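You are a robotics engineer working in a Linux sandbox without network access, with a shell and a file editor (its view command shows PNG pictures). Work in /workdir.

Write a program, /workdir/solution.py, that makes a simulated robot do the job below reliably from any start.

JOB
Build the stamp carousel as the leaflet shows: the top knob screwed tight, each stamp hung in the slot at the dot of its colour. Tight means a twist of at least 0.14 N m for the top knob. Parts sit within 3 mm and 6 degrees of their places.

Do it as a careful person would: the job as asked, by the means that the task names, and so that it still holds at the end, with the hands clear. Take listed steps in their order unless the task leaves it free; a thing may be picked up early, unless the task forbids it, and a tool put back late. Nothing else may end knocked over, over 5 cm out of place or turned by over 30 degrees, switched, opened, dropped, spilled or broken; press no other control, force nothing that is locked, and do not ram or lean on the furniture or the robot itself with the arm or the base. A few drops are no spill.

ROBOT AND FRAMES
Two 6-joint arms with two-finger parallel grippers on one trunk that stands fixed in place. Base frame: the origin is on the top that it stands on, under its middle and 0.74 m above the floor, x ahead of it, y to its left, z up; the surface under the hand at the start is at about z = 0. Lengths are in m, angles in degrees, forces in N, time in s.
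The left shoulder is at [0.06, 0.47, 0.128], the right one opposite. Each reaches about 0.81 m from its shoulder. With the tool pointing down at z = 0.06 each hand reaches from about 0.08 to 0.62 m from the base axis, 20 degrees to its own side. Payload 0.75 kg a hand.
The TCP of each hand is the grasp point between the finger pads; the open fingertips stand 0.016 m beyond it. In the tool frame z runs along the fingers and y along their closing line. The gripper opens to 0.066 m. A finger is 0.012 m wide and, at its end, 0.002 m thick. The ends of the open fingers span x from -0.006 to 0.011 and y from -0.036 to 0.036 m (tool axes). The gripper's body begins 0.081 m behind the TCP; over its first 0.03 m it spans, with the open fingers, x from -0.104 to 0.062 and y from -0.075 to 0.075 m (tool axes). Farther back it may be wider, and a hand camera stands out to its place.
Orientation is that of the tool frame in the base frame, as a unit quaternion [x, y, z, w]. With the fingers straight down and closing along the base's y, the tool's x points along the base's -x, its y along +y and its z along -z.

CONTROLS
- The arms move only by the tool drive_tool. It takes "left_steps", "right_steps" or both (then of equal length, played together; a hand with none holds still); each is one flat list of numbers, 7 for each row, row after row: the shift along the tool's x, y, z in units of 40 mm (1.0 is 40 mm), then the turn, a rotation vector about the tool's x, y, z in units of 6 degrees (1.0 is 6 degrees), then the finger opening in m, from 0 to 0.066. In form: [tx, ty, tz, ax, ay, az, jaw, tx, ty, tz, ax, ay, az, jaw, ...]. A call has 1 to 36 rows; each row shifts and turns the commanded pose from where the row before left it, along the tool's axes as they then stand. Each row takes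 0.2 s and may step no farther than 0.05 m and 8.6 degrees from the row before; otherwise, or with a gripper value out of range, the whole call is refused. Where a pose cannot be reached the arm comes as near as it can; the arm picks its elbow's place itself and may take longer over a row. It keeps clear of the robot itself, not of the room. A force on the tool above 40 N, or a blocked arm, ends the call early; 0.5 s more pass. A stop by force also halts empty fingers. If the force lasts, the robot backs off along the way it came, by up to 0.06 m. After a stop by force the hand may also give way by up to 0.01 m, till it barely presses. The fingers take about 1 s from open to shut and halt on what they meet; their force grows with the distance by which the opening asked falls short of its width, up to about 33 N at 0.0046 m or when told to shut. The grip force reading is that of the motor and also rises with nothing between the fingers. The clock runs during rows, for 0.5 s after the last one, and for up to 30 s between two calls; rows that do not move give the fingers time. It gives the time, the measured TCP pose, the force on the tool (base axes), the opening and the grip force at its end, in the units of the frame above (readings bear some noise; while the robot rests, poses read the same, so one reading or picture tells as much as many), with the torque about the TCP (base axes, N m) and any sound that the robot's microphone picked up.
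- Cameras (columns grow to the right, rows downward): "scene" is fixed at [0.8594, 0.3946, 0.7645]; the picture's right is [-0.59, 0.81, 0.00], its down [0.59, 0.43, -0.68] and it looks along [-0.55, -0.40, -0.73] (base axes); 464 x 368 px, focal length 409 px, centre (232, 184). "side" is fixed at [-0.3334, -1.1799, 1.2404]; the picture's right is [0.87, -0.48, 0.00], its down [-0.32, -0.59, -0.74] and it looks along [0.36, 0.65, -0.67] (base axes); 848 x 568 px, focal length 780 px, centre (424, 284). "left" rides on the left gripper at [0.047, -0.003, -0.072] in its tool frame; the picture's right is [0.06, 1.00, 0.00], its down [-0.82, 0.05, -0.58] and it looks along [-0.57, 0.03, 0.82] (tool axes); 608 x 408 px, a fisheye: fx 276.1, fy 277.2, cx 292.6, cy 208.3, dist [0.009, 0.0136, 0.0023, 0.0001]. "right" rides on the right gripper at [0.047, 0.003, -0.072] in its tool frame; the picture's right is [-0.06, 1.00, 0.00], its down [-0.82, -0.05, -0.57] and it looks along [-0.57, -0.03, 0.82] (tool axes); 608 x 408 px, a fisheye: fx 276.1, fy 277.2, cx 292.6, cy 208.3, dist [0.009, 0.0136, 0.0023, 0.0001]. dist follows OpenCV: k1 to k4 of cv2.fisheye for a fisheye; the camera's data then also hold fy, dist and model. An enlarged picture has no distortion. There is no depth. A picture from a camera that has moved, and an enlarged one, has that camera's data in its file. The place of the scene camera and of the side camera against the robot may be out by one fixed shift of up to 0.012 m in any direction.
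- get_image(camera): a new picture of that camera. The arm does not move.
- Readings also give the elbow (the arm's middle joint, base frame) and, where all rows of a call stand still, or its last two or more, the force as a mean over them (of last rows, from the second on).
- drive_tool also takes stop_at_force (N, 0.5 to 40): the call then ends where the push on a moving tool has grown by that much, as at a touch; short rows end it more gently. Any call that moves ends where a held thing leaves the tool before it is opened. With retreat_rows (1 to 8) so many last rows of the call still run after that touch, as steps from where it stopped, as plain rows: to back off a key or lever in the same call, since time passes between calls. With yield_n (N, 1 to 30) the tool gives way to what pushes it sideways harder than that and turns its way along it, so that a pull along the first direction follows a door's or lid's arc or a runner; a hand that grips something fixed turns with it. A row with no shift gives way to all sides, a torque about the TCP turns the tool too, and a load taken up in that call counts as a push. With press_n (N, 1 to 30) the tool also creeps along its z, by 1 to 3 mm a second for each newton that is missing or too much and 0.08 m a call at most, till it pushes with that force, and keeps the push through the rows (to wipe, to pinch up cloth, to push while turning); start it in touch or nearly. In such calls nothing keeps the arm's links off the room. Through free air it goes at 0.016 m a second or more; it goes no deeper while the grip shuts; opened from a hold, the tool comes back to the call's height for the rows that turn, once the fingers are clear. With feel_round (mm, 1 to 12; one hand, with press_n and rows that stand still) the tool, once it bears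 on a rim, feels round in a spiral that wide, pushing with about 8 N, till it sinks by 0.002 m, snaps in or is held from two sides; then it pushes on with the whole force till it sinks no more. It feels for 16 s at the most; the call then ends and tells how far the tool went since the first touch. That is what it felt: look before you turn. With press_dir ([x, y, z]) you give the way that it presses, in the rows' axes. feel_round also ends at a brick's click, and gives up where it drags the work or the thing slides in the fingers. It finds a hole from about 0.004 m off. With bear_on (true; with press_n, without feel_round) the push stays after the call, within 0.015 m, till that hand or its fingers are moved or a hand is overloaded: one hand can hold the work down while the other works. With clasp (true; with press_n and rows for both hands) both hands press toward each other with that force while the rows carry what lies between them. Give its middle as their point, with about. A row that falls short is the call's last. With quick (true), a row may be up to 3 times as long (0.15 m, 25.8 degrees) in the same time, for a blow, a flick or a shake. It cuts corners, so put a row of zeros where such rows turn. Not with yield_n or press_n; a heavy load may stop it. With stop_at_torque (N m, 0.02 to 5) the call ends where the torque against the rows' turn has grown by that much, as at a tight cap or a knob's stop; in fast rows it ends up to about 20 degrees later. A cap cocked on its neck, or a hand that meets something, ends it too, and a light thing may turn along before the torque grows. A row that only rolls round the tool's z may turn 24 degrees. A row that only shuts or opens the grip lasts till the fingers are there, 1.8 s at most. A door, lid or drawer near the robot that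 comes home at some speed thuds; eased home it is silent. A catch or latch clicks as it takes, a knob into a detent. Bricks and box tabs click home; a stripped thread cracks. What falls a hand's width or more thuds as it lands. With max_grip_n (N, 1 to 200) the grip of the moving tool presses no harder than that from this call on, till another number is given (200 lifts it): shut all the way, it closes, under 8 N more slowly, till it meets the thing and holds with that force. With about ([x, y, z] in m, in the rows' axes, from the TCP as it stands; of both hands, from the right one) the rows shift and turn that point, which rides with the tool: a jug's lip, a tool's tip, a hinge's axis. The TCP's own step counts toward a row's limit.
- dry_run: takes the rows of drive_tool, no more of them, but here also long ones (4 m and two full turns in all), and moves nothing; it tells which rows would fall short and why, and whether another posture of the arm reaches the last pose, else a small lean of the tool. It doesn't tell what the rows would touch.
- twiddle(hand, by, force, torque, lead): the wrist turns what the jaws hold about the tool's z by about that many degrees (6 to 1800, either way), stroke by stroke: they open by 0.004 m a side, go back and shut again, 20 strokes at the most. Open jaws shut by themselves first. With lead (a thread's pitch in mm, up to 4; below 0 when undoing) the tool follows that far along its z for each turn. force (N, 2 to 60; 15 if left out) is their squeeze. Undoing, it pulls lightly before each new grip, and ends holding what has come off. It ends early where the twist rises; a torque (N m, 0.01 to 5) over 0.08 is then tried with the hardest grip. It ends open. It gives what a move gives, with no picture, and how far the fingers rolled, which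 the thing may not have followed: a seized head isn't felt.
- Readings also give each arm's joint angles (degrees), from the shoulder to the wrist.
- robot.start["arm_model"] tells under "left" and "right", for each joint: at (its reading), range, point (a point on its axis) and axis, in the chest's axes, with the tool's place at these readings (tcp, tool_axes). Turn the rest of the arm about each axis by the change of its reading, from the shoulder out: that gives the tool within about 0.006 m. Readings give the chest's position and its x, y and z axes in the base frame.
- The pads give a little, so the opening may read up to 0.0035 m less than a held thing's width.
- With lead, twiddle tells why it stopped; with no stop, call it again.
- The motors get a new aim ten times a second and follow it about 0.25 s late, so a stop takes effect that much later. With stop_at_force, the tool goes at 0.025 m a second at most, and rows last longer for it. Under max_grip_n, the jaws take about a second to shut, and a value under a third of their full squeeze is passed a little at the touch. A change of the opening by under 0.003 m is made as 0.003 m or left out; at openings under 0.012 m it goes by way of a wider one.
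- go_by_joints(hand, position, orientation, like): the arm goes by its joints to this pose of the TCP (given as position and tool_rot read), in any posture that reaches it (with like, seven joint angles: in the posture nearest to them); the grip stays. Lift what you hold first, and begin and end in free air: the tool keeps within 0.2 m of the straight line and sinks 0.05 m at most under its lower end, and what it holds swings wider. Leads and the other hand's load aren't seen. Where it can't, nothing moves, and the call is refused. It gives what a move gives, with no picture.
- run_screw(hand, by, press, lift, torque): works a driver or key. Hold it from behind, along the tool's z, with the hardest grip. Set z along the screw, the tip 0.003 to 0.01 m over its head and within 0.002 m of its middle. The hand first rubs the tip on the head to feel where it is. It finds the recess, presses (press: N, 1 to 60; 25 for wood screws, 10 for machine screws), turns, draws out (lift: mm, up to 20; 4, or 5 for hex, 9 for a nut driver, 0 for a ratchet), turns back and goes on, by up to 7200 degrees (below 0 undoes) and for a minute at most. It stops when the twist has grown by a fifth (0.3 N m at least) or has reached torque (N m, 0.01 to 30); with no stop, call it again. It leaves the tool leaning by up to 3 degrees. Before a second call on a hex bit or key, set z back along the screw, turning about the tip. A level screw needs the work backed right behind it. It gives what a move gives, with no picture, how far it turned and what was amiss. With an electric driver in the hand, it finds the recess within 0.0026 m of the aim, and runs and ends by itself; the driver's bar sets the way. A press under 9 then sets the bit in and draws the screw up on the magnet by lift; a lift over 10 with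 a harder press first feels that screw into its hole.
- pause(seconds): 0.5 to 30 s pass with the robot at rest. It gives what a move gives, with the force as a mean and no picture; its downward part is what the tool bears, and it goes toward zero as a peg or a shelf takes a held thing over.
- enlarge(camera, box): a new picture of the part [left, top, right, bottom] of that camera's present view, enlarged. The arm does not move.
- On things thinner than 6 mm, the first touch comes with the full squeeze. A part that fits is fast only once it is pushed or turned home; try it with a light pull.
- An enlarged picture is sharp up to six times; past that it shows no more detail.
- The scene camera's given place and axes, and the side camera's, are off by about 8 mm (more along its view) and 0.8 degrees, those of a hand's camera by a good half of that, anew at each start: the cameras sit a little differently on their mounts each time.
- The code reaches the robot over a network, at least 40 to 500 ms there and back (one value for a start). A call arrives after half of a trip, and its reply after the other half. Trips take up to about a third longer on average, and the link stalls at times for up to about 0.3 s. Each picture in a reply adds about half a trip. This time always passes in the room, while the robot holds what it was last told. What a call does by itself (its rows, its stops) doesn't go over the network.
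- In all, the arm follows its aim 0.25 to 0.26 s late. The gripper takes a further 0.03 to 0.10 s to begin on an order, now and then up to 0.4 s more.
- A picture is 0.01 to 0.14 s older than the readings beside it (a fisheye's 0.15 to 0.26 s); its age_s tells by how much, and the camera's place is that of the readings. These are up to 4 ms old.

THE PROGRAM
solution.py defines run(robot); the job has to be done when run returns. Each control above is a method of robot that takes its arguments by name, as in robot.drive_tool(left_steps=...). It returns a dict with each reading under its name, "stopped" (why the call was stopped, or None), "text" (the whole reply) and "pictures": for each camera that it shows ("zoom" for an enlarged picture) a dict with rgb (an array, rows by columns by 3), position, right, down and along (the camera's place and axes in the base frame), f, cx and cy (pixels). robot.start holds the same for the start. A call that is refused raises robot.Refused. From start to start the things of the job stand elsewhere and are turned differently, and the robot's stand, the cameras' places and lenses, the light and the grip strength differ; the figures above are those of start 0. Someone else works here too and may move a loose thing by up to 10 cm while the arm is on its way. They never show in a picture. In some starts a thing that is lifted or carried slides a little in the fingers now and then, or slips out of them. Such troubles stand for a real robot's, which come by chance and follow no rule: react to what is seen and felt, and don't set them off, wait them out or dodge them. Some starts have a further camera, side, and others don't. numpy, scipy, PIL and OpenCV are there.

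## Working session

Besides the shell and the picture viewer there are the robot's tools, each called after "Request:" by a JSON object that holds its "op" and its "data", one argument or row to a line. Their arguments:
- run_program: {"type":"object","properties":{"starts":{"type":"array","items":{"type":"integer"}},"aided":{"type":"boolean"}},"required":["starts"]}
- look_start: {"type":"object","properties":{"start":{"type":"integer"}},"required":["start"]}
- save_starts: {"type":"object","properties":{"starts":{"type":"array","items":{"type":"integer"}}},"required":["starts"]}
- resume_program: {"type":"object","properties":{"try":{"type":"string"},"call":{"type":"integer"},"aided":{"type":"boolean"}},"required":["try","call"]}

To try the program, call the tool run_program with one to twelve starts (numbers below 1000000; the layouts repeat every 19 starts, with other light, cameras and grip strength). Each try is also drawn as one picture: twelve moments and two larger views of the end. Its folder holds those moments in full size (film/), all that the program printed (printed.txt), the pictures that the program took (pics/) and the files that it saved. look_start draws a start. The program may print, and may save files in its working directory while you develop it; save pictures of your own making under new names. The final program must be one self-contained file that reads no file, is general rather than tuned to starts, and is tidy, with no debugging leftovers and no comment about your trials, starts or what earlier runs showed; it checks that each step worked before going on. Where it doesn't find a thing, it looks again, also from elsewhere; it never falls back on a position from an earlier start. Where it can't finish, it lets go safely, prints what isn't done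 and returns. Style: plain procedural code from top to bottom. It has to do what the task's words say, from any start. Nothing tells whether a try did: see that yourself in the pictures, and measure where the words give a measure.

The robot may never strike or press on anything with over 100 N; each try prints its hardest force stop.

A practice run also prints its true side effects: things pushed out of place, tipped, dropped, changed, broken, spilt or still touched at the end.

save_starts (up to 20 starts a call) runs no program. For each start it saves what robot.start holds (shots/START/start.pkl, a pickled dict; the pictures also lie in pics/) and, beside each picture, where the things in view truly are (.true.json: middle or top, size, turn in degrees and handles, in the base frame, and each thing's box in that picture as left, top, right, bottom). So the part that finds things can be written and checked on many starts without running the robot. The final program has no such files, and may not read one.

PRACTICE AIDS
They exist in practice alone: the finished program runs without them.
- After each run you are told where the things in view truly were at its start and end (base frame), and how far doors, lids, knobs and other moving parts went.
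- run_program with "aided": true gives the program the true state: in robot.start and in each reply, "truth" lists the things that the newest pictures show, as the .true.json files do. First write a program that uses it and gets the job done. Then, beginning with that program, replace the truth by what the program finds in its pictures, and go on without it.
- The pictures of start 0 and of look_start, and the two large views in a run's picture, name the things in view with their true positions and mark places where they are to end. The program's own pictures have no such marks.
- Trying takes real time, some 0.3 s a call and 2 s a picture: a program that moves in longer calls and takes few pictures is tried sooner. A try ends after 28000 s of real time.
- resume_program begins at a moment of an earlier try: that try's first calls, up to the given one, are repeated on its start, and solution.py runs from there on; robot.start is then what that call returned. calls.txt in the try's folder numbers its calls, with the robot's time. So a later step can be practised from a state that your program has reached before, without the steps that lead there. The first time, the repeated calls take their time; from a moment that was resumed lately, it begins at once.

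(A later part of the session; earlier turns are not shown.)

```bash
cd /workdir && ls -la . src probe dev && wc -l src/*.py && cat src/a_base.py src/b_arm.py
```

```text
.:
total 228
drwxr-xr-x  9 agent agent  4096 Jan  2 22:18 .
drwxr-xr-x 22 root  root   4096 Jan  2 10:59 ..
drwxr-xr-x  2 agent agent  4096 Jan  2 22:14 dev
-rw-r--r--  1 agent agent   567 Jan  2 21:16 mont.py
drwxr-xr-x  2 agent agent  4096 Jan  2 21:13 pics
drwxr-xr-x  2 agent agent  4096 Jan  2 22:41 probe
drwxr-xr-x 25 agent agent  4096 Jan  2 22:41 runs
drwxr-xr-x 21 agent agent  4096 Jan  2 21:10 shots
-rw-r--r--  1 agent agent 58834 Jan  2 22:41 solution.py
drwxr-xr-x  2 agent agent  4096 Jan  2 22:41 src
drwxr-xr-x  3 agent agent  4096 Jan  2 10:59 start0
-rw-r--r--  1 agent agent   763 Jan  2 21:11 t0.py
-rw-r--r--  1 agent agent 30746 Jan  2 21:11 t0.txt
-rw-r--r--  1 agent agent   819 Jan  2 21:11 t1.py
-rw-r--r--  1 agent agent  2298 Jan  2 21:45 t10.py
-rw-r--r--  1 agent agent  2266 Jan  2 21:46 t11.py
-rw-r--r--  1 agent agent   672 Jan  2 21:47 t12.py
-rw-r--r--  1 agent agent   549 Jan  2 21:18 t2.py
-rw-r--r--  1 agent agent   543 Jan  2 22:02 t20.py
-rw-r--r--  1 agent agent   921 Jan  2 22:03 t21.py
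-rw-r--r--  1 agent agent   628 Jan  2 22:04 t22.py
-rw-r--r--  1 agent agent  1343 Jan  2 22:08 t23.py
-rw-r--r--  1 agent agent   787 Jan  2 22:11 t24.py
-rw-r--r--  1 agent agent   691 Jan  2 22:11 t25.py
-rw-r--r--  1 agent agent  2069 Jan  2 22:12 t26.py
-rw-r--r--  1 agent agent  1622 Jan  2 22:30 t27.py
-rw-r--r--  1 agent agent   652 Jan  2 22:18 t28.py
-rw-r--r--  1 agent agent   529 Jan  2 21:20 t3.py
-rw-r--r--  1 agent agent  3712 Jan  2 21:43 t4.py
-rw-r--r--  1 agent agent  1662 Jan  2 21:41 t5.py
-rw-r--r--  1 agent agent  4818 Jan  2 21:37 t6.py
-rw-r--r--  1 agent agent  1000 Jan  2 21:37 t7.py
-rw-r--r--  1 agent agent  2318 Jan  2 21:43 t8.py
-rw-r--r--  1 agent agent  1378 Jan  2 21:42 t9.py

dev:
total 28
drwxr-xr-x 2 agent agent 4096 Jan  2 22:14 .
drwxr-xr-x 9 agent agent 4096 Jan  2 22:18 ..
-rw-r--r-- 1 agent agent 1529 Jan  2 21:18 kin.py
-rw-r--r-- 1 agent agent 2229 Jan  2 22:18 lib.py
-rw-r--r-- 1 agent agent 1500 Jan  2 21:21 mv.py
-rw-r--r-- 1 agent agent 4561 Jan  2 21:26 vis.py

probe:
total 24
drwxr-xr-x 2 agent agent 4096 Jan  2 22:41 .
drwxr-xr-x 9 agent agent 4096 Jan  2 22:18 ..
-rw-r--r-- 1 agent agent  997 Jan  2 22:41 hooks.py
-rw-r--r-- 1 agent agent 4160 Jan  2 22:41 p1.py
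-rw-r--r-- 1 agent agent 1561 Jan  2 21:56 survey.py

src:
total 76
drwxr-xr-x 2 agent agent  4096 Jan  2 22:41 .
drwxr-xr-x 9 agent agent  4096 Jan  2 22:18 ..
-rw-r--r-- 1 agent agent  1821 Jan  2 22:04 a_base.py
-rw-r--r-- 1 agent agent  6894 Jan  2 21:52 b_arm.py
-rw-r--r-- 1 agent agent  8102 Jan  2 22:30 c_shapes.py
-rw-r--r-- 1 agent agent 11246 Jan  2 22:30 d_vision.py
-rw-r--r-- 1 agent agent  9168 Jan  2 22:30 e_find.py
-rw-r--r-- 1 agent agent  5685 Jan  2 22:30 f_calib.py
-rw-r--r-- 1 agent agent  6986 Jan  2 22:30 g_room.py
-rw-r--r-- 1 agent agent  1941 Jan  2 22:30 h_hands.py
-rw-r--r-- 1 agent agent  1834 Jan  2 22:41 i_survey.py
   58 src/a_base.py
  161 src/b_arm.py
  153 src/c_shapes.py
  231 src/d_vision.py
  185 src/e_find.py
  113 src/f_calib.py
  145 src/g_room.py
   38 src/h_hands.py
   55 src/i_survey.py
 1139 total
"""Builds the stamp carousel. Lengths are in m, angles in rad, poses are 4 x 4 matrices."""
import cv2
import numpy as np
from scipy.optimize import least_squares, linear_sum_assignment
from scipy.spatial.transform import Rotation

MM, DEG = 1e-3, np.pi / 180
EX, EY, EZ = np.eye(3)
SIDE = {'left': 1.0, 'right': -1.0}


class Trouble(Exception):
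    """A step did not work."""


# ---------------------------------------------------------------- poses

def unit(v):
    return v / (np.linalg.norm(v, axis=-1, keepdims=True) + 1e-12)


def pose(position=(0, 0, 0), rotation=np.eye(3)):
    result = np.eye(4)
    result[:3, :3], result[:3, 3] = rotation, position
    return result


def turn(rotvec):
    return pose(rotation=cv2.Rodrigues(np.asarray(rotvec, float))[0])


def inverse(frame):
    return pose(-frame[:3, 3] @ frame[:3, :3], frame[:3, :3].T)


def apply(frame, points):
    return points @ frame[:3, :3].T + frame[:3, 3]


def nudge(frame, step):
    """The frame shifted by step[:3] and turned about its origin by step[3:], in the outer axes."""
    return pose(frame[:3, 3] + step[:3], turn(step[3:])[:3, :3] @ frame[:3, :3])


def difference(start, end):
    """The step that nudges start to end."""
    rotation = end[:3, :3] @ start[:3, :3].T
    axis = (rotation[(2, 0, 1), (1, 2, 0)] - rotation[(1, 2, 0), (2, 0, 1)]) / 2
    sine, cosine = np.linalg.norm(axis), (np.trace(rotation) - 1) / 2
    rotvec = axis * np.arctan2(sine, cosine) / (sine + 1e-15) if cosine > 0 else cv2.Rodrigues(rotation)[0].ravel()
    return np.concatenate([end[:3, 3] - start[:3, 3], rotvec])


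def pointing_down(position, yaw, pitch=0.0):
    """A tool pose with the fingers down and the camera facing along yaw; pitch makes it look steeper."""
    return pose(position) @ turn(EZ * yaw) @ turn(EY * (np.pi + pitch))


# ---------------------------------------------------------------- arms

UPPER_ARM, FOREARM, WRIST_TO_TCP = np.array([0.0595, 0.0, 0.3]), 0.3, 0.1998
JOINT_LOW = np.array([-170, -98, 10, -110, 10, -170]) * DEG
JOINT_HIGH = np.array([170, 66, 168, 110, 122, 170]) * DEG
OPEN = 0.066
ARMS = {}


def shoulder(hand):
    return np.array([0.06, 0.47 * SIDE[hand], 0.128])


def links(hand, q):
    """Frames of the upper arm, the forearm and the tool of an ideal arm."""
    s = SIDE[hand]
    upper = pose(shoulder(hand)) @ turn(-s * q[0] * EZ) @ turn(q[1] * EY)
    fore = upper @ pose(UPPER_ARM) @ turn((q[2] - np.pi / 2) * EY)
    wrist = fore @ pose(FOREARM * EX) @ turn(-s * q[3] * EX) @ turn(q[4] * EY) @ turn(-s * q[5] * EX)
    return upper, fore, wrist @ pose(WRIST_TO_TCP * EX) @ turn(np.pi / 2 * EY)


def ideal_joints(hand, tool):
    """Joint angles of an ideal arm for a tool pose, or None if it is too far away."""
    s = SIDE[hand]
    x, y, z = tool[:3, 3] - WRIST_TO_TCP * tool[:3, 2] - shoulder(hand)
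    reach, upper = np.sqrt(x * x + y * y + z * z), np.linalg.norm(UPPER_ARM)
    if not 0.05 < reach < upper + FOREARM:
        return None
    at_shoulder = np.arccos((upper ** 2 + reach ** 2 - FOREARM ** 2) / (2 * upper * reach))
    at_elbow = np.arccos((upper ** 2 + FOREARM ** 2 - reach ** 2) / (2 * upper * FOREARM))
    crook, heading = np.arctan2(UPPER_ARM[0], UPPER_ARM[2]), np.arctan2(y, x)
    lift = np.arctan2(np.hypot(x, y), z) - at_shoulder - crook
    bend = np.pi - at_elbow + crook
    m = (turn((np.pi / 2 - lift - bend) * EY) @ turn(-heading * EZ) @ tool @ turn(-np.pi / 2 * EY))
    return np.array([-s * heading, lift, bend, -s * np.arctan2(m[1, 0], -m[2, 0]),
                     np.arccos(np.clip(m[0, 0], -1, 1)), -s * np.arctan2(m[0, 1], m[0, 2])])


def stand(errors):
    return nudge(np.eye(4), errors[6:12])


def true_tool(hand, q, errors=None):
    """Where the tool is at these readings; errors are six joint offsets and the stand's misplacement."""
    errors = ARMS[hand]['errors'] if errors is None else errors
    return stand(errors) @ links(hand, q + errors[:6])[2]


def joints_for(hand, tool):
    """The readings at which the tool truly has this pose, or None if it is out of reach."""
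    errors = ARMS[hand]['errors']
    q = ideal_joints(hand, inverse(stand(errors)) @ tool)
    if q is None or np.any(q - errors[:6] < JOINT_LOW) or np.any(q - errors[:6] > JOINT_HIGH):
        return None
    return q - errors[:6]


def tool_now(hand):
    return true_tool(hand, ARMS[hand]['q'])


def read_tool(reply, hand):
    return pose(reply[hand + '_position'], Rotation.from_quat(reply[hand + '_tool_rot']).as_matrix())


def take_readings(reply, hand):
    """Notes the joint angles (from the tool's pose, which is read more finely) and the opening."""
    coarse = np.delete(reply[hand + '_joint angles'], 2) * DEG
    fine = ideal_joints(hand, read_tool(reply, hand))
    agree = fine is not None and np.abs(fine - coarse).max() < 0.3 * DEG
    ARMS[hand].update(q=fine if agree else coarse, width=reply[hand + '_gripper_width'])


def send(robot, hand, aims, **options):
    """Drives the commanded pose through the aims, a row each."""
    arm, rows = ARMS[hand], []
    for aim in aims:
        step = difference(np.eye(4), inverse(arm['aim']) @ aim)
        parts = int(max(np.linalg.norm(step[:3]) / 0.045, np.linalg.norm(step[3:]) / (8 * DEG))) + 1
        for k in range(1, parts + 1):
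            row = difference(np.eye(4), inverse(nudge(np.eye(4), step * (k - 1) / parts))
                             @ nudge(np.eye(4), step * k / parts))
            rows.append([*(row[:3] / 0.04), *(row[3:] / (6 * DEG)), arm['jaw']])
        arm['aim'] = aim
    for first in range(0, len(rows), 36):
        reply = robot.drive_tool(**{hand + '_steps': np.ravel(rows[first:first + 36]).tolist()}, **options)
        take_readings(reply, hand)
        if reply['stopped']:
            break
    return reply


def follow(robot, hand, path, learn=True):
    """Runs through joint angles. Each joint is led by the lag it last showed when turning that way."""
    arm, aims = ARMS[hand], []
    before, each = arm['q'], np.arange(6)
    moved = np.zeros(6, bool)
    for q in path:
        turning = np.abs(q - before) > 0.025 * DEG
        arm['rising'] = np.where(turning, q > before, arm['rising']).astype(int)
        moved |= turning
        before = np.where(turning, q, before)
        arm['order'] = np.where(turning, q - arm['lag'][arm['rising'], each], arm['order'])
        aims.append(links(hand, arm['order'])[2])
    reply = send(robot, hand, aims + aims[-1:])
    if learn and not reply['stopped']:
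        arm['lag'][arm['rising'][moved], each[moved]] = (arm['q'] - arm['order'])[moved]
    return reply


def eased(count):
    """Fractions of a way that start and end gently."""
    return (1 - np.cos(np.pi * np.arange(1, count + 1) / count)) / 2


def row_count(start, end, stride):
    step = difference(start, end)
    return 2 + int(1.5 * max(np.linalg.norm(step[:3]) / stride, np.linalg.norm(step[3:]) / (8 * DEG)))


def straight_path(hand, start, end, stride=0.03):
    """Joint angles along a straight line between two tool poses, or None if part of it is out of reach."""
    step = difference(start, end)
    path = [joints_for(hand, nudge(start, step * f)) for f in eased(row_count(start, end, stride))]
    if any(q is None for q in path) or np.abs(np.diff(path, axis=0)).max() > 60 * DEG:
        return None
    return path


def swing_path(hand, q_start, q_end):
    count = max(row_count(true_tool(hand, q_start), true_tool(hand, q_end), 0.04),
                int(np.abs(q_end - q_start).max() / (7 * DEG)))
    return [q_start + f * (q_end - q_start) for f in eased(count)]


def synchronise(robot, hand):
    """Makes the commanded pose a known one, right where the arm is."""
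    arm = ARMS[hand]
    arm['order'] = arm['q'] - arm['lag'].mean(0)
    arm['aim'] = links(hand, arm['order'])[2]
    take_readings(robot.go_by_joints(
        hand=hand, position=arm['aim'][:3, 3].tolist(),
        orientation=Rotation.from_matrix(arm['aim'][:3, :3]).as_quat().tolist(),
        like=np.insert(arm['order'] / DEG, 2, 0.0).tolist()), hand)


def set_up_arm(robot, hand):
    picture = robot.start['pictures'][hand]
    given = inverse(read_tool(robot.start, hand)) @ given_camera(picture)
    ARMS[hand] = dict(errors=np.zeros(12), given_mount=given, mount=given, jaw=OPEN, load=None,
                      aim=read_tool(robot.start, hand), rising=np.zeros(6, int),
                      lag=np.array([[0.2, 1.3, 1.1, 0.2, 0.25, 0.2], [-0.2, 0.3, 0.0, -0.2, -0.3, -0.2]]) * DEG)
    take_readings(robot.start, hand)


def given_camera(picture):
    axes = np.column_stack([picture['right'], picture['down'], picture['along']])
    return pose(picture['position'], Rotation.from_matrix(axes).as_matrix())
```

```bash
cd /workdir && cat src/c_shapes.py src/d_vision.py
```

```text
# ---------------------------------------------------------------- the things and their shapes

STACK = ('column', 'bearing', 'plate', 'collar', 'dish', 'knob')
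STAMPS = ('brown', 'white', 'purple', 'blue', 'green', 'yellow', 'orange', 'red')
BOARDS = {'parts board': (0.1, 0.125), 'stamp board': (0.09, 0.15)}
BOARD_TOP, ROD_TIP, PLATE_THICKNESS, DOT_CIRCLE = 0.008, 0.1667, 0.004, 0.04
LEAFLET_DEPTH, LEAFLET_LEAN, LEAFLET_WIDTH, LEAFLET_HEIGHT = 0.193, 0.142, 0.42, 0.265

# Half sections (radius, height) in mm, counter-clockwise. A thing's z runs up its axis from its underside.
SECTIONS = {name: np.array(points) * MM for name, points in {
    'foot': [(0, 2.5), (60, 2.5), (60, 10.5), (58.5, 12), (14, 18), (3.9, 18), (3.9, 165.7), (3, 166.7), (0, 166.7)],
    'tip': [(0, 153), (3.9, 153), (3.9, 165.7), (3, 166.7), (0, 166.7)],
    'column': [(4.5, 0), (11, 0), (11, 60), (4.5, 60)],
    'bearing': [(4.5, 0), (16, 0), (16, 10), (4.5, 10)],
    'plate': [(4.5, 4), (13, 4), (13, 24), (4.5, 24)],
    'collar': [(4.5, 0), (10, 0), (10, 20), (4.5, 20)],
    'dish': [(4.5, 0), (27, 0), (27, 16), (24, 16), (24, 3), (8, 3), (8, 20), (4.5, 20)],
    'knob': [(0, 14), (4.3, 14), (4.3, 0), (9, 0), (9, 6), (15, 6), (15, 18), (12, 21), (7, 22), (0, 22)],
    'stamp': [(0, 0), (13.5, 0), (13.5, 3), (15, 3), (15, 14), (14.4, 15.4), (13, 16), (4.5, 16), (4.5, 44), (10, 44),
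              (12, 46), (12, 60.4), (11.5, 62.2), (10.2, 63.5), (8.4, 64), (0, 64)]}.items()}
PLATE_TOOTH = np.array([(56, 0), (56, 5.7), (75, 5.7), (79.4, 9.7), (73.9, 30.6)]) * MM
FINGER_CORNERS = np.array([(8.67, 1.66, 16), (8.8, 0, 16), (-1.13, -0.18, 16), (-12.57, 3.02, -15),
                           (14.57, 15.96, -15)]) * MM

# Colours as multiples of the table's, with how far their brightness varies, and a circle (mm) inside the paint.
PAINTS = {'brown': ((0.65, 0.45, 0.35), 0.2), 'white': ((1.3, 1.27, 1.28), 0.15), 'purple': ((0.64, 0.44, 0.8), 0.2),
          'blue': ((0.41, 0.55, 0.96), 0.2), 'green': ((0.41, 0.71, 0.48), 0.2), 'yellow': ((1.25, 1.05, 0.36), 0.17),
          'orange': ((1.2, 0.66, 0.33), 0.17), 'red': ((0.92, 0.36, 0.31), 0.2), 'foot': ((0.42, 0.47, 0.45), 0.25),
          'column': ((0.9, 0.88, 0.88), 0.6), 'bearing': ((0.92, 0.7, 0.24), 0.4), 'plate': ((0.42, 0.43, 0.46), 0.25),
          'collar': ((0.42, 0.73, 0.8), 0.3), 'dish': ((0.38, 0.39, 0.42), 0.3), 'knob': ((0.36, 0.37, 0.39), 0.3)}
PATCHES = {'stamp': (9.5, 53), 'foot': (40, 14), 'column': (7.7, 50), 'bearing': (11, 7), 'plate': (25, 4),
           'collar': (7.3, 13), 'dish': (17, 5), 'knob': (11, 13)}


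def kind(name):
    return 'stamp' if name in STAMPS else name


def ring(radius, height, count, middle=(0.0, 0.0)):
    """Points and tangents of a level circle."""
    angle = np.arange(count) * 2 * np.pi / count
    out = np.column_stack([np.cos(angle), np.sin(angle), 0 * angle])
    return out * radius + [*middle, height], np.cross(EZ, out)


def line(start, end, spacing):
    """Points and tangents of a straight edge."""
    start, end = np.asarray(start, float), np.asarray(end, float)
    count = int(np.linalg.norm(end - start) / spacing) + 1
    points = start + np.outer((np.arange(count) + 0.5) / count, end - start)
    return points, np.tile(unit(end - start), (count, 1))


def joined(edges):
    return tuple(np.concatenate(part) for part in zip(*edges))


def within(section, points):
    radius, height = np.hypot(points[..., 0], points[..., 1]), points[..., 2]
    inside = np.zeros(radius.shape, bool)
    for (r0, z0), (r1, z1) in zip(section, np.roll(section, -1, 0)):
        if z0 != z1:
            inside ^= ((z0 > height) != (z1 > height)) & (radius < r0 + (height - z0) * (r1 - r0) / (z1 - z0))
    return inside


def unhidden(section, edges, eye):
    points, tangents = edges
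    steps = np.geomspace(0.0015, np.hypot(2 * section[:, 0].max(), section[:, 1].max()), 20)
    seen = ~within(section, points[:, None] + unit(eye - points)[:, None] * steps[:, None]).any(1)
    return points[seen], tangents[seen]


def turned_edges(section, eye, spacing):
    """Silhouette and sharp rims of a turned solid."""
    sides = np.roll(section, -1, 0) - section
    normals = unit(sides[:, ::-1] * [1, -1])
    away, heading = np.hypot(eye[0], eye[1]) + 1e-9, np.arctan2(eye[1], eye[0])
    edges = []
    for i, (radius, height) in enumerate(section):
        if radius > 0:
            points, tangents = ring(radius, height, max(16, int(2 * np.pi * radius / spacing)))
            sight = np.column_stack([points[:, :2] @ eye[:2] / radius - radius, eye[2] - points[:, 2]])
            before, after = sight @ normals[i - 1] > 0, sight @ normals[i] > 0
            convex, sharp = sides[i] @ normals[i - 1] < 0, normals[i - 1] @ normals[i] < 0.6
            keep = (before != after) & convex | before & after & sharp
            edges.append((points[keep], tangents[keep]))
        if normals[i, 0] > 1e-6:
            cosine = (radius - normals[i, 1] * (eye[2] - height) / normals[i, 0]) / away
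            for angle in heading + np.arccos(cosine) * np.array([1, -1]) if abs(cosine) < 1 else ():
                ends = [(r * np.cos(angle), r * np.sin(angle), z) for r, z in (section[i], section[i] + sides[i])]
                edges.append(line(*ends, spacing))
    return joined(edges)


def middle(name, frame):
    return apply(frame, EZ * SECTIONS[kind(name)][:, 1].max() / 2)


def patch(name):
    return ring(*np.array(PATCHES[kind(name)]) * MM, 16)[0]


def dot_middles():
    return ring(DOT_CIRCLE, PLATE_THICKNESS, 8)[0]


def plate_edges(eye, spacing):
    """The slotted rim and the dots; a slot and its dot lie along the plate's x."""
    half = np.column_stack([PLATE_TOOTH, np.zeros(len(PLATE_TOOTH))])
    tooth = np.vstack([half[:0:-1] * [1, -1, 1], half[1:-1]])
    corners = np.vstack([apply(turn(EZ * k * 45 * DEG), tooth) for k in range(8)])
    edges = [ring(0.0075, PLATE_THICKNESS, max(12, int(0.047 / spacing)), dot[:2]) for dot in dot_middles()]
    for start, end in zip(corners, np.roll(corners, -1, 0)):
        far_side = np.cross(end - start, EZ) @ (eye - start) * np.sign(eye[2]) < 0
        lift = EZ * PLATE_THICKNESS * (far_side == (eye[2] > 0))
        edges.append(line(start + lift, end + lift, spacing))
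    return joined(edges)


def outline(name, eye, spacing):
    """Points and tangents, in the thing's frame, of the edges that show from the eye."""
    if name in BOARDS:
        corners = np.array([(1, 1, 1), (-1, 1, 1), (-1, -1, 1), (1, -1, 1)]) * [*BOARDS[name], BOARD_TOP - MM]
        return joined([line(a, b, 2 * spacing) for a, b in zip(corners, np.roll(corners, 1, 0))])
    if name == 'leaflet':
        return leaflet_edges(3 * spacing)
    section = SECTIONS[kind(name)]
    edges = [turned_edges(section, eye, spacing)] + ([plate_edges(eye, 1.5 * spacing)] if name == 'plate' else [])
    return unhidden(section, joined(edges), eye)


def on_leaflet(across, up):
    """The point of the printed face at these fractions of its width and height; it faces along -x."""
    return np.array([up * LEAFLET_LEAN - LEAFLET_DEPTH / 2, (0.5 - across) * LEAFLET_WIDTH, up * LEAFLET_HEIGHT])


def leaflet_edges(spacing):
    """The sheet's border and the rules between its panels."""
    rules = [((0, up), (1, up)) for up in (0, 0.335, 0.633, 1)] + [((across, 0), (across, 1)) for across in (0, 0.26, 1)]
    rules += [((across, 0.335), (across, 0.92)) for across in (0.5, 0.74)]
    return joined([line(on_leaflet(*start), on_leaflet(*end), spacing) for start, end in rules])


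def finger_edges(width):
    """Edges of both fingers that stand against the background, in the tool's frame."""
    outer, inner, back, back_up, outer_up = FINGER_CORNERS + EY * width / 2
    points, tangents = joined([line(0.8 * inner + 0.2 * back, 0.2 * inner + 0.8 * back, 0.5 * MM),
                               line(0.95 * back + 0.05 * back_up, back_up, 1.3 * MM),
                               line(0.95 * outer + 0.05 * outer_up, outer_up, 1.3 * MM)])
    return joined([(points, tangents), (points * [1, -1, 1], tangents * [1, -1, 1])])


# ---------------------------------------------------------------- pictures

def project(view, points, camera=None):
    """Pixel positions of points."""
    local = apply(inverse(view['camera'] if camera is None else camera), points)
    if view['bend'] is None:
        flat = local[..., :2] / np.maximum(local[..., 2:], 1e-3)
    else:
        off_axis = np.hypot(local[..., :1], local[..., 1:2]) + 1e-12
        angle = np.arctan2(off_axis, local[..., 2:])
        flat = local[..., :2] / off_axis * angle * np.polyval(view['bend'], angle * angle)
    return flat * view['focal'] + view['centre']


def sample(image, pixels):
    """Interpolated values; zero outside the picture."""
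    spots = np.clip(pixels, -9999, 9999).astype(np.float32).reshape(-1, pixels.shape[-2], 2)
    if spots.size == 0:
        return np.zeros(pixels.shape[:-1] + image.shape[2:], np.float32)
    return cv2.remap(image, spots, None, cv2.INTER_LINEAR).reshape(pixels.shape[:-1] + image.shape[2:])


def clear_of_fingers(view):
    """One where the picture shows the room, zero where it shows the fingers or ends."""
    mask = np.zeros(view['rgb'].shape[:2], np.uint8)
    mask[3:-3, 3:-3] = 1
    outer, inner, back, back_up, outer_up = FINGER_CORNERS
    corners = np.array([outer + [0.001, 0.001, 0.001], inner + [0.001, -0.001, 0.001], back + [-0.001, -0.001, 0.001],
                        back_up - EY * MM, (-0.025, 0.005, -0.05), (-0.02, 0.008, -0.085), (0.02, 0.05, -0.085),
                        (0.018, 0.033, -0.055), (0.017, 0.02, -0.03), outer_up + EX * MM]) + EY * view['width'] / 2
    border = joined([line(a, b, 0.004) for a, b in zip(corners, np.roll(corners, -1, 0))])[0]
    for side in (1, -1):
        pixels = project(view, border * [1, side, 1], ARMS[view['hand']]['mount'])
        cv2.fillPoly(mask, [np.clip(pixels, -9999, 9999).round().astype(np.int32)], 0)
    return cv2.erode(mask, np.ones((5, 5), np.uint8)).astype(np.float32)


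def without_load(view):
    """The view with the thing in the hand blanked out as well."""
    arm = ARMS[view['hand']]
    if arm['load'] is None:
        return view
    clear = view['clear'].copy()
    for radius, bottom, top in HULLS[kind(arm['load'])]:
        rims = np.vstack([ring(radius + MM, height, 32)[0] for height in (bottom - MM, top + MM)])
        pixels = np.clip(project(view, apply(arm['held'], rims), arm['mount']), -9999, 9999)
        cv2.fillConvexPoly(clear, cv2.convexHull(pixels.round().astype(np.int32)), 0)
    return dict(view, clear=clear)


def place_camera(view):
    view['camera'] = true_tool(view['hand'], view['q']) @ ARMS[view['hand']]['mount']
    view['clear'] = clear_of_fingers(view)


def lens_of(picture):
    return dict(focal=np.array([picture['f'], picture.get('fy', picture['f'])]),
                centre=np.array([picture['cx'], picture['cy']]) - 0.5,
                bend=np.r_[picture['dist'][::-1], 1.0] if picture.get('model') == 'fisheye' else None)


def make_view(hand, picture):
    arm = ARMS[hand]
    q = ideal_joints(hand, given_camera(picture) @ inverse(arm['given_mount']))
    rgb = picture['rgb'].astype(np.float32)
    view = dict(hand=hand, q=q if q is not None and np.abs(q - arm['q']).max() < DEG else arm['q'],
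                width=arm['width'], rgb=rgb,
                lab=cv2.cvtColor(rgb / 255, cv2.COLOR_RGB2Lab) * np.float32([1, 1.5, 1.5]), **lens_of(picture))
    view['grain'] = grain(view['lab'], 1.0 if view['bend'] is not None else 1.6, 0.8)
    place_camera(view)
    return view


def look(robot, hand):
    return make_view(hand, robot.get_image(camera=hand)['pictures'][hand])


def look_closely(robot, hand, point, radius):
    """An enlarged picture of what lies within the radius of a point."""
    lens = lens_of(robot.start['pictures'][hand])
    camera = tool_now(hand) @ ARMS[hand]['mount']
    size = np.array(robot.start['pictures'][hand]['rgb'].shape[1::-1])
    half = np.clip(lens['focal'][0] * radius / np.linalg.norm(point - camera[:3, 3]), 45, 150)
    centre = np.clip(project(lens, point, camera), half, size - half)
    box = np.round(np.r_[centre - half, centre + half]).astype(int).tolist()
    return make_view(hand, robot.enlarge(camera=hand, box=box)['pictures']['zoom'])


def grain(lab, blur, faint):
    """Edge directions as doubled angles (cosine, sine), of length near one on any clear edge."""
    smooth = cv2.GaussianBlur(lab, (0, 0), blur)
    gx, gy = cv2.Sobel(smooth, -1, 1, 0) / 8, cv2.Sobel(smooth, -1, 0, 1) / 8
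    xx, yy, xy = (gx * gx).sum(2), (gy * gy).sum(2), (gx * gy).sum(2)
    return np.dstack([xx - yy, 2 * xy]) / (xx + yy + faint ** 2)[..., None]


def doubled(directions):
    x, y = directions[..., 0], directions[..., 1]
    return np.stack([x * x - y * y, 2 * x * y], -1)


def learn_table_colour(hand, views):
    spots = np.array([(x, y, 0) for x in np.arange(0.08, 0.22, 0.01) for y in np.arange(-0.12, 0.12, 0.01)])
    colours = []
    for view in views:
        pixels = project(view, spots)
        colours.append(sample(view['rgb'], pixels)[sample(view['clear'], pixels) > 0.9])
    ARMS[hand]['table colour'] = np.median(np.concatenate(colours), axis=0)


def tints(view, pixels):
    """Logarithms of the colours, taken against the table's."""
    return np.log(sample(view['rgb'], pixels) / ARMS[view['hand']]['table colour'] + np.float32(0.05))


def paint_miss(name, tint):
    """Squared distance of tints from a paint; shade and gloss count less than hue."""
    colour, shade = PAINTS[name]
    paint = np.log(np.array(colour) + 0.05)
    hue = unit(paint - paint.mean())
    strength = hue @ paint
    scales = np.array([np.full(3, 1 / 3) / shade, hue / (0.05 + 0.22 * strength),
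                       np.cross(hue, unit(np.ones(3))) / (0.05 + 0.04 * strength)])
    return (((tint - paint) @ scales.T) ** 2).sum(-1)


def paint_match(name, tint):
    return 1 / (1 + (paint_miss(name, tint) / 9) ** 2)


# ---------------------------------------------------------------- fitting shapes to edges

def shown_edges(view, name, frame):
    """The visible edge points of a thing: (own frame, pixels, normals in the picture, share in view)."""
    eye = apply(inverse(frame), view['camera'][:3, 3])
    if name == 'fingers':
        points, tangents = finger_edges(view['width'])
    else:
        points, tangents = outline(name, eye, max(0.7 * MM, 2 * np.linalg.norm(eye) / view['focal'][0]))
    pixels = project(view, apply(frame, points))
    along = unit(project(view, apply(frame, points + 1e-4 * tangents)) - pixels)
    seen = sample(np.ones_like(view['clear']) if name == 'fingers' else view['clear'], pixels) > 0.9
    return points[seen], pixels[seen], along[seen, ::-1] * [1, -1], seen.mean()


def match_edges(view, name, frame, reach):
    """For each visible edge point, the picture's best edge within reach (m) across it."""
    points, pixels, normals, _ = shown_edges(view, name, frame)
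    if len(points) < 8:
        return None
    placed = apply(frame, points)
    rate = np.column_stack([((project(view, placed + 1e-5 * e) - pixels) * normals).sum(1) / 1e-5 for e in np.eye(3)])
    scale = np.linalg.norm(rate, axis=1)
    span = max(1.5, reach * np.median(scale))
    offsets = np.arange(-int(span) - 3, int(span) + 4.0)
    across = pixels[:, None] + normals[:, None] * offsets[:, None]
    along = normals[:, None, ::-1] * [1, -1]
    colours = sum(sample(view['lab'], across + k * along) for k in (-1, 0, 1)) / 3
    slope = np.linalg.norm(colours[:, 2:] - colours[:, :-2], axis=2) / 2
    left, middle, right = slope[:, :-2], slope[:, 1:-1], slope[:, 2:]
    peak = (middle >= left) & (middle > right)
    if name != 'fingers':
        peak &= sample(view['clear'], across[:, 2:-2]) > 0.5
    merit = peak * np.sqrt(middle) * np.exp(-0.5 * (offsets[2:-2] / span) ** 2)
    best = np.arange(len(points)), merit.argmax(1)
    found = offsets[2:-2][best[1]] + (0.5 * (left - right) / np.minimum(left - 2 * middle + right, -1e-6))[best]
    return dict(view=view, name=name, points=points, pixels=pixels + normals * found[:, None], normals=normals,
                weight=np.minimum(middle[best] / 2.5, 1) * peak[best], gap=found / scale, scale=scale,
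                slope=np.hstack([rate, np.cross(placed - frame[:3, 3], rate)]) / scale[:, None],
                blur=np.maximum(0.25 * span, 0.5) / scale)


def fit(name, guess, views, shift, tilt, reaches):
    """Fits a thing to the edges in the views. The guess may be off by shift (mm) and tilt (degrees) per axis."""
    spread = np.r_[np.broadcast_to(shift, 3) * MM, np.broadcast_to(tilt, 3) * DEG]
    frame = guess
    for reach in reaches:
        matches = [m for m in (match_edges(view, name, frame, reach * MM) for view in views) if m]
        if not matches:
            return guess
        slope, gap, weight, blur = (np.concatenate([m[key] for m in matches])
                                    for key in ('slope', 'gap', 'weight', 'blur'))
        step, back = np.zeros(6), difference(frame, guess)
        for _ in range(5):
            trust = 0.1 * weight / (blur ** 2 + (gap - slope @ step) ** 2)
            step = np.linalg.solve(slope.T @ (slope * trust[:, None]) + np.diag(spread ** -2),
                                   slope.T @ (trust * gap) + back / spread ** 2)
        frame = nudge(frame, step)
    return frame


def edge_support(view, name, frame):
    """How well the picture's edges follow the thing's (0 to 1), and the share of it in view."""
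    _, pixels, normals, share = shown_edges(view, name, frame)
    if len(pixels) < 8:
        return 0.0, 0.0
    return float((sample(view['grain'], pixels) * doubled(normals)).sum(1).mean()), share


def quality(name, frame, views):
    """How well the views show this thing in this pose, by edges and paint (0 to 1)."""
    total = weights = 0.0
    for view in views:
        support, share = edge_support(view, name, frame)
        if name in PAINTS and share > 0:
            pixels = project(view, apply(frame, patch(name)))
            seen = sample(view['clear'], pixels) > 0.9
            support *= 0.2 + 0.8 * np.percentile(paint_match(name, tints(view, pixels[seen])), 60) if seen.any() else 0.6
        total, weights = total + support * share, weights + share
    return total / max(weights, 0.4)


def evidence(name, frame, views):
    """How much edge this pose explains. Unlike quality, it favours the pose that accounts for more detail."""
    total = 0.0
    for view in views:
        _, pixels, normals, _ = shown_edges(view, name, frame)
        total += ((sample(view['grain'], pixels) * doubled(normals)).sum(1) - 0.2).sum()
    return total


def calibrate_mount(hand, views):
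    """Finds where the camera sits on the hand from where it shows the fingers."""
    arm = ARMS[hand]
    views = [dict(view, camera=arm['given_mount']) for view in views]
    starts = [pose(np.array([x, y, z]) * MM) for x in (-6, 0, 6) for y in (-5, 0, 5) for z in (-8, 0, 8)]
    fits = [fit('fingers', start, views, 5, 0.3, (4, 3, 2, 1, 0.5)) for start in starts]
    fingers = max(fits, key=lambda frame: sum(edge_support(view, 'fingers', frame)[0] for view in views))
    arm['mount'] = inverse(fit('fingers', fingers, views, 5, 0.3, (0.5, 0.5))) @ arm['given_mount']
```

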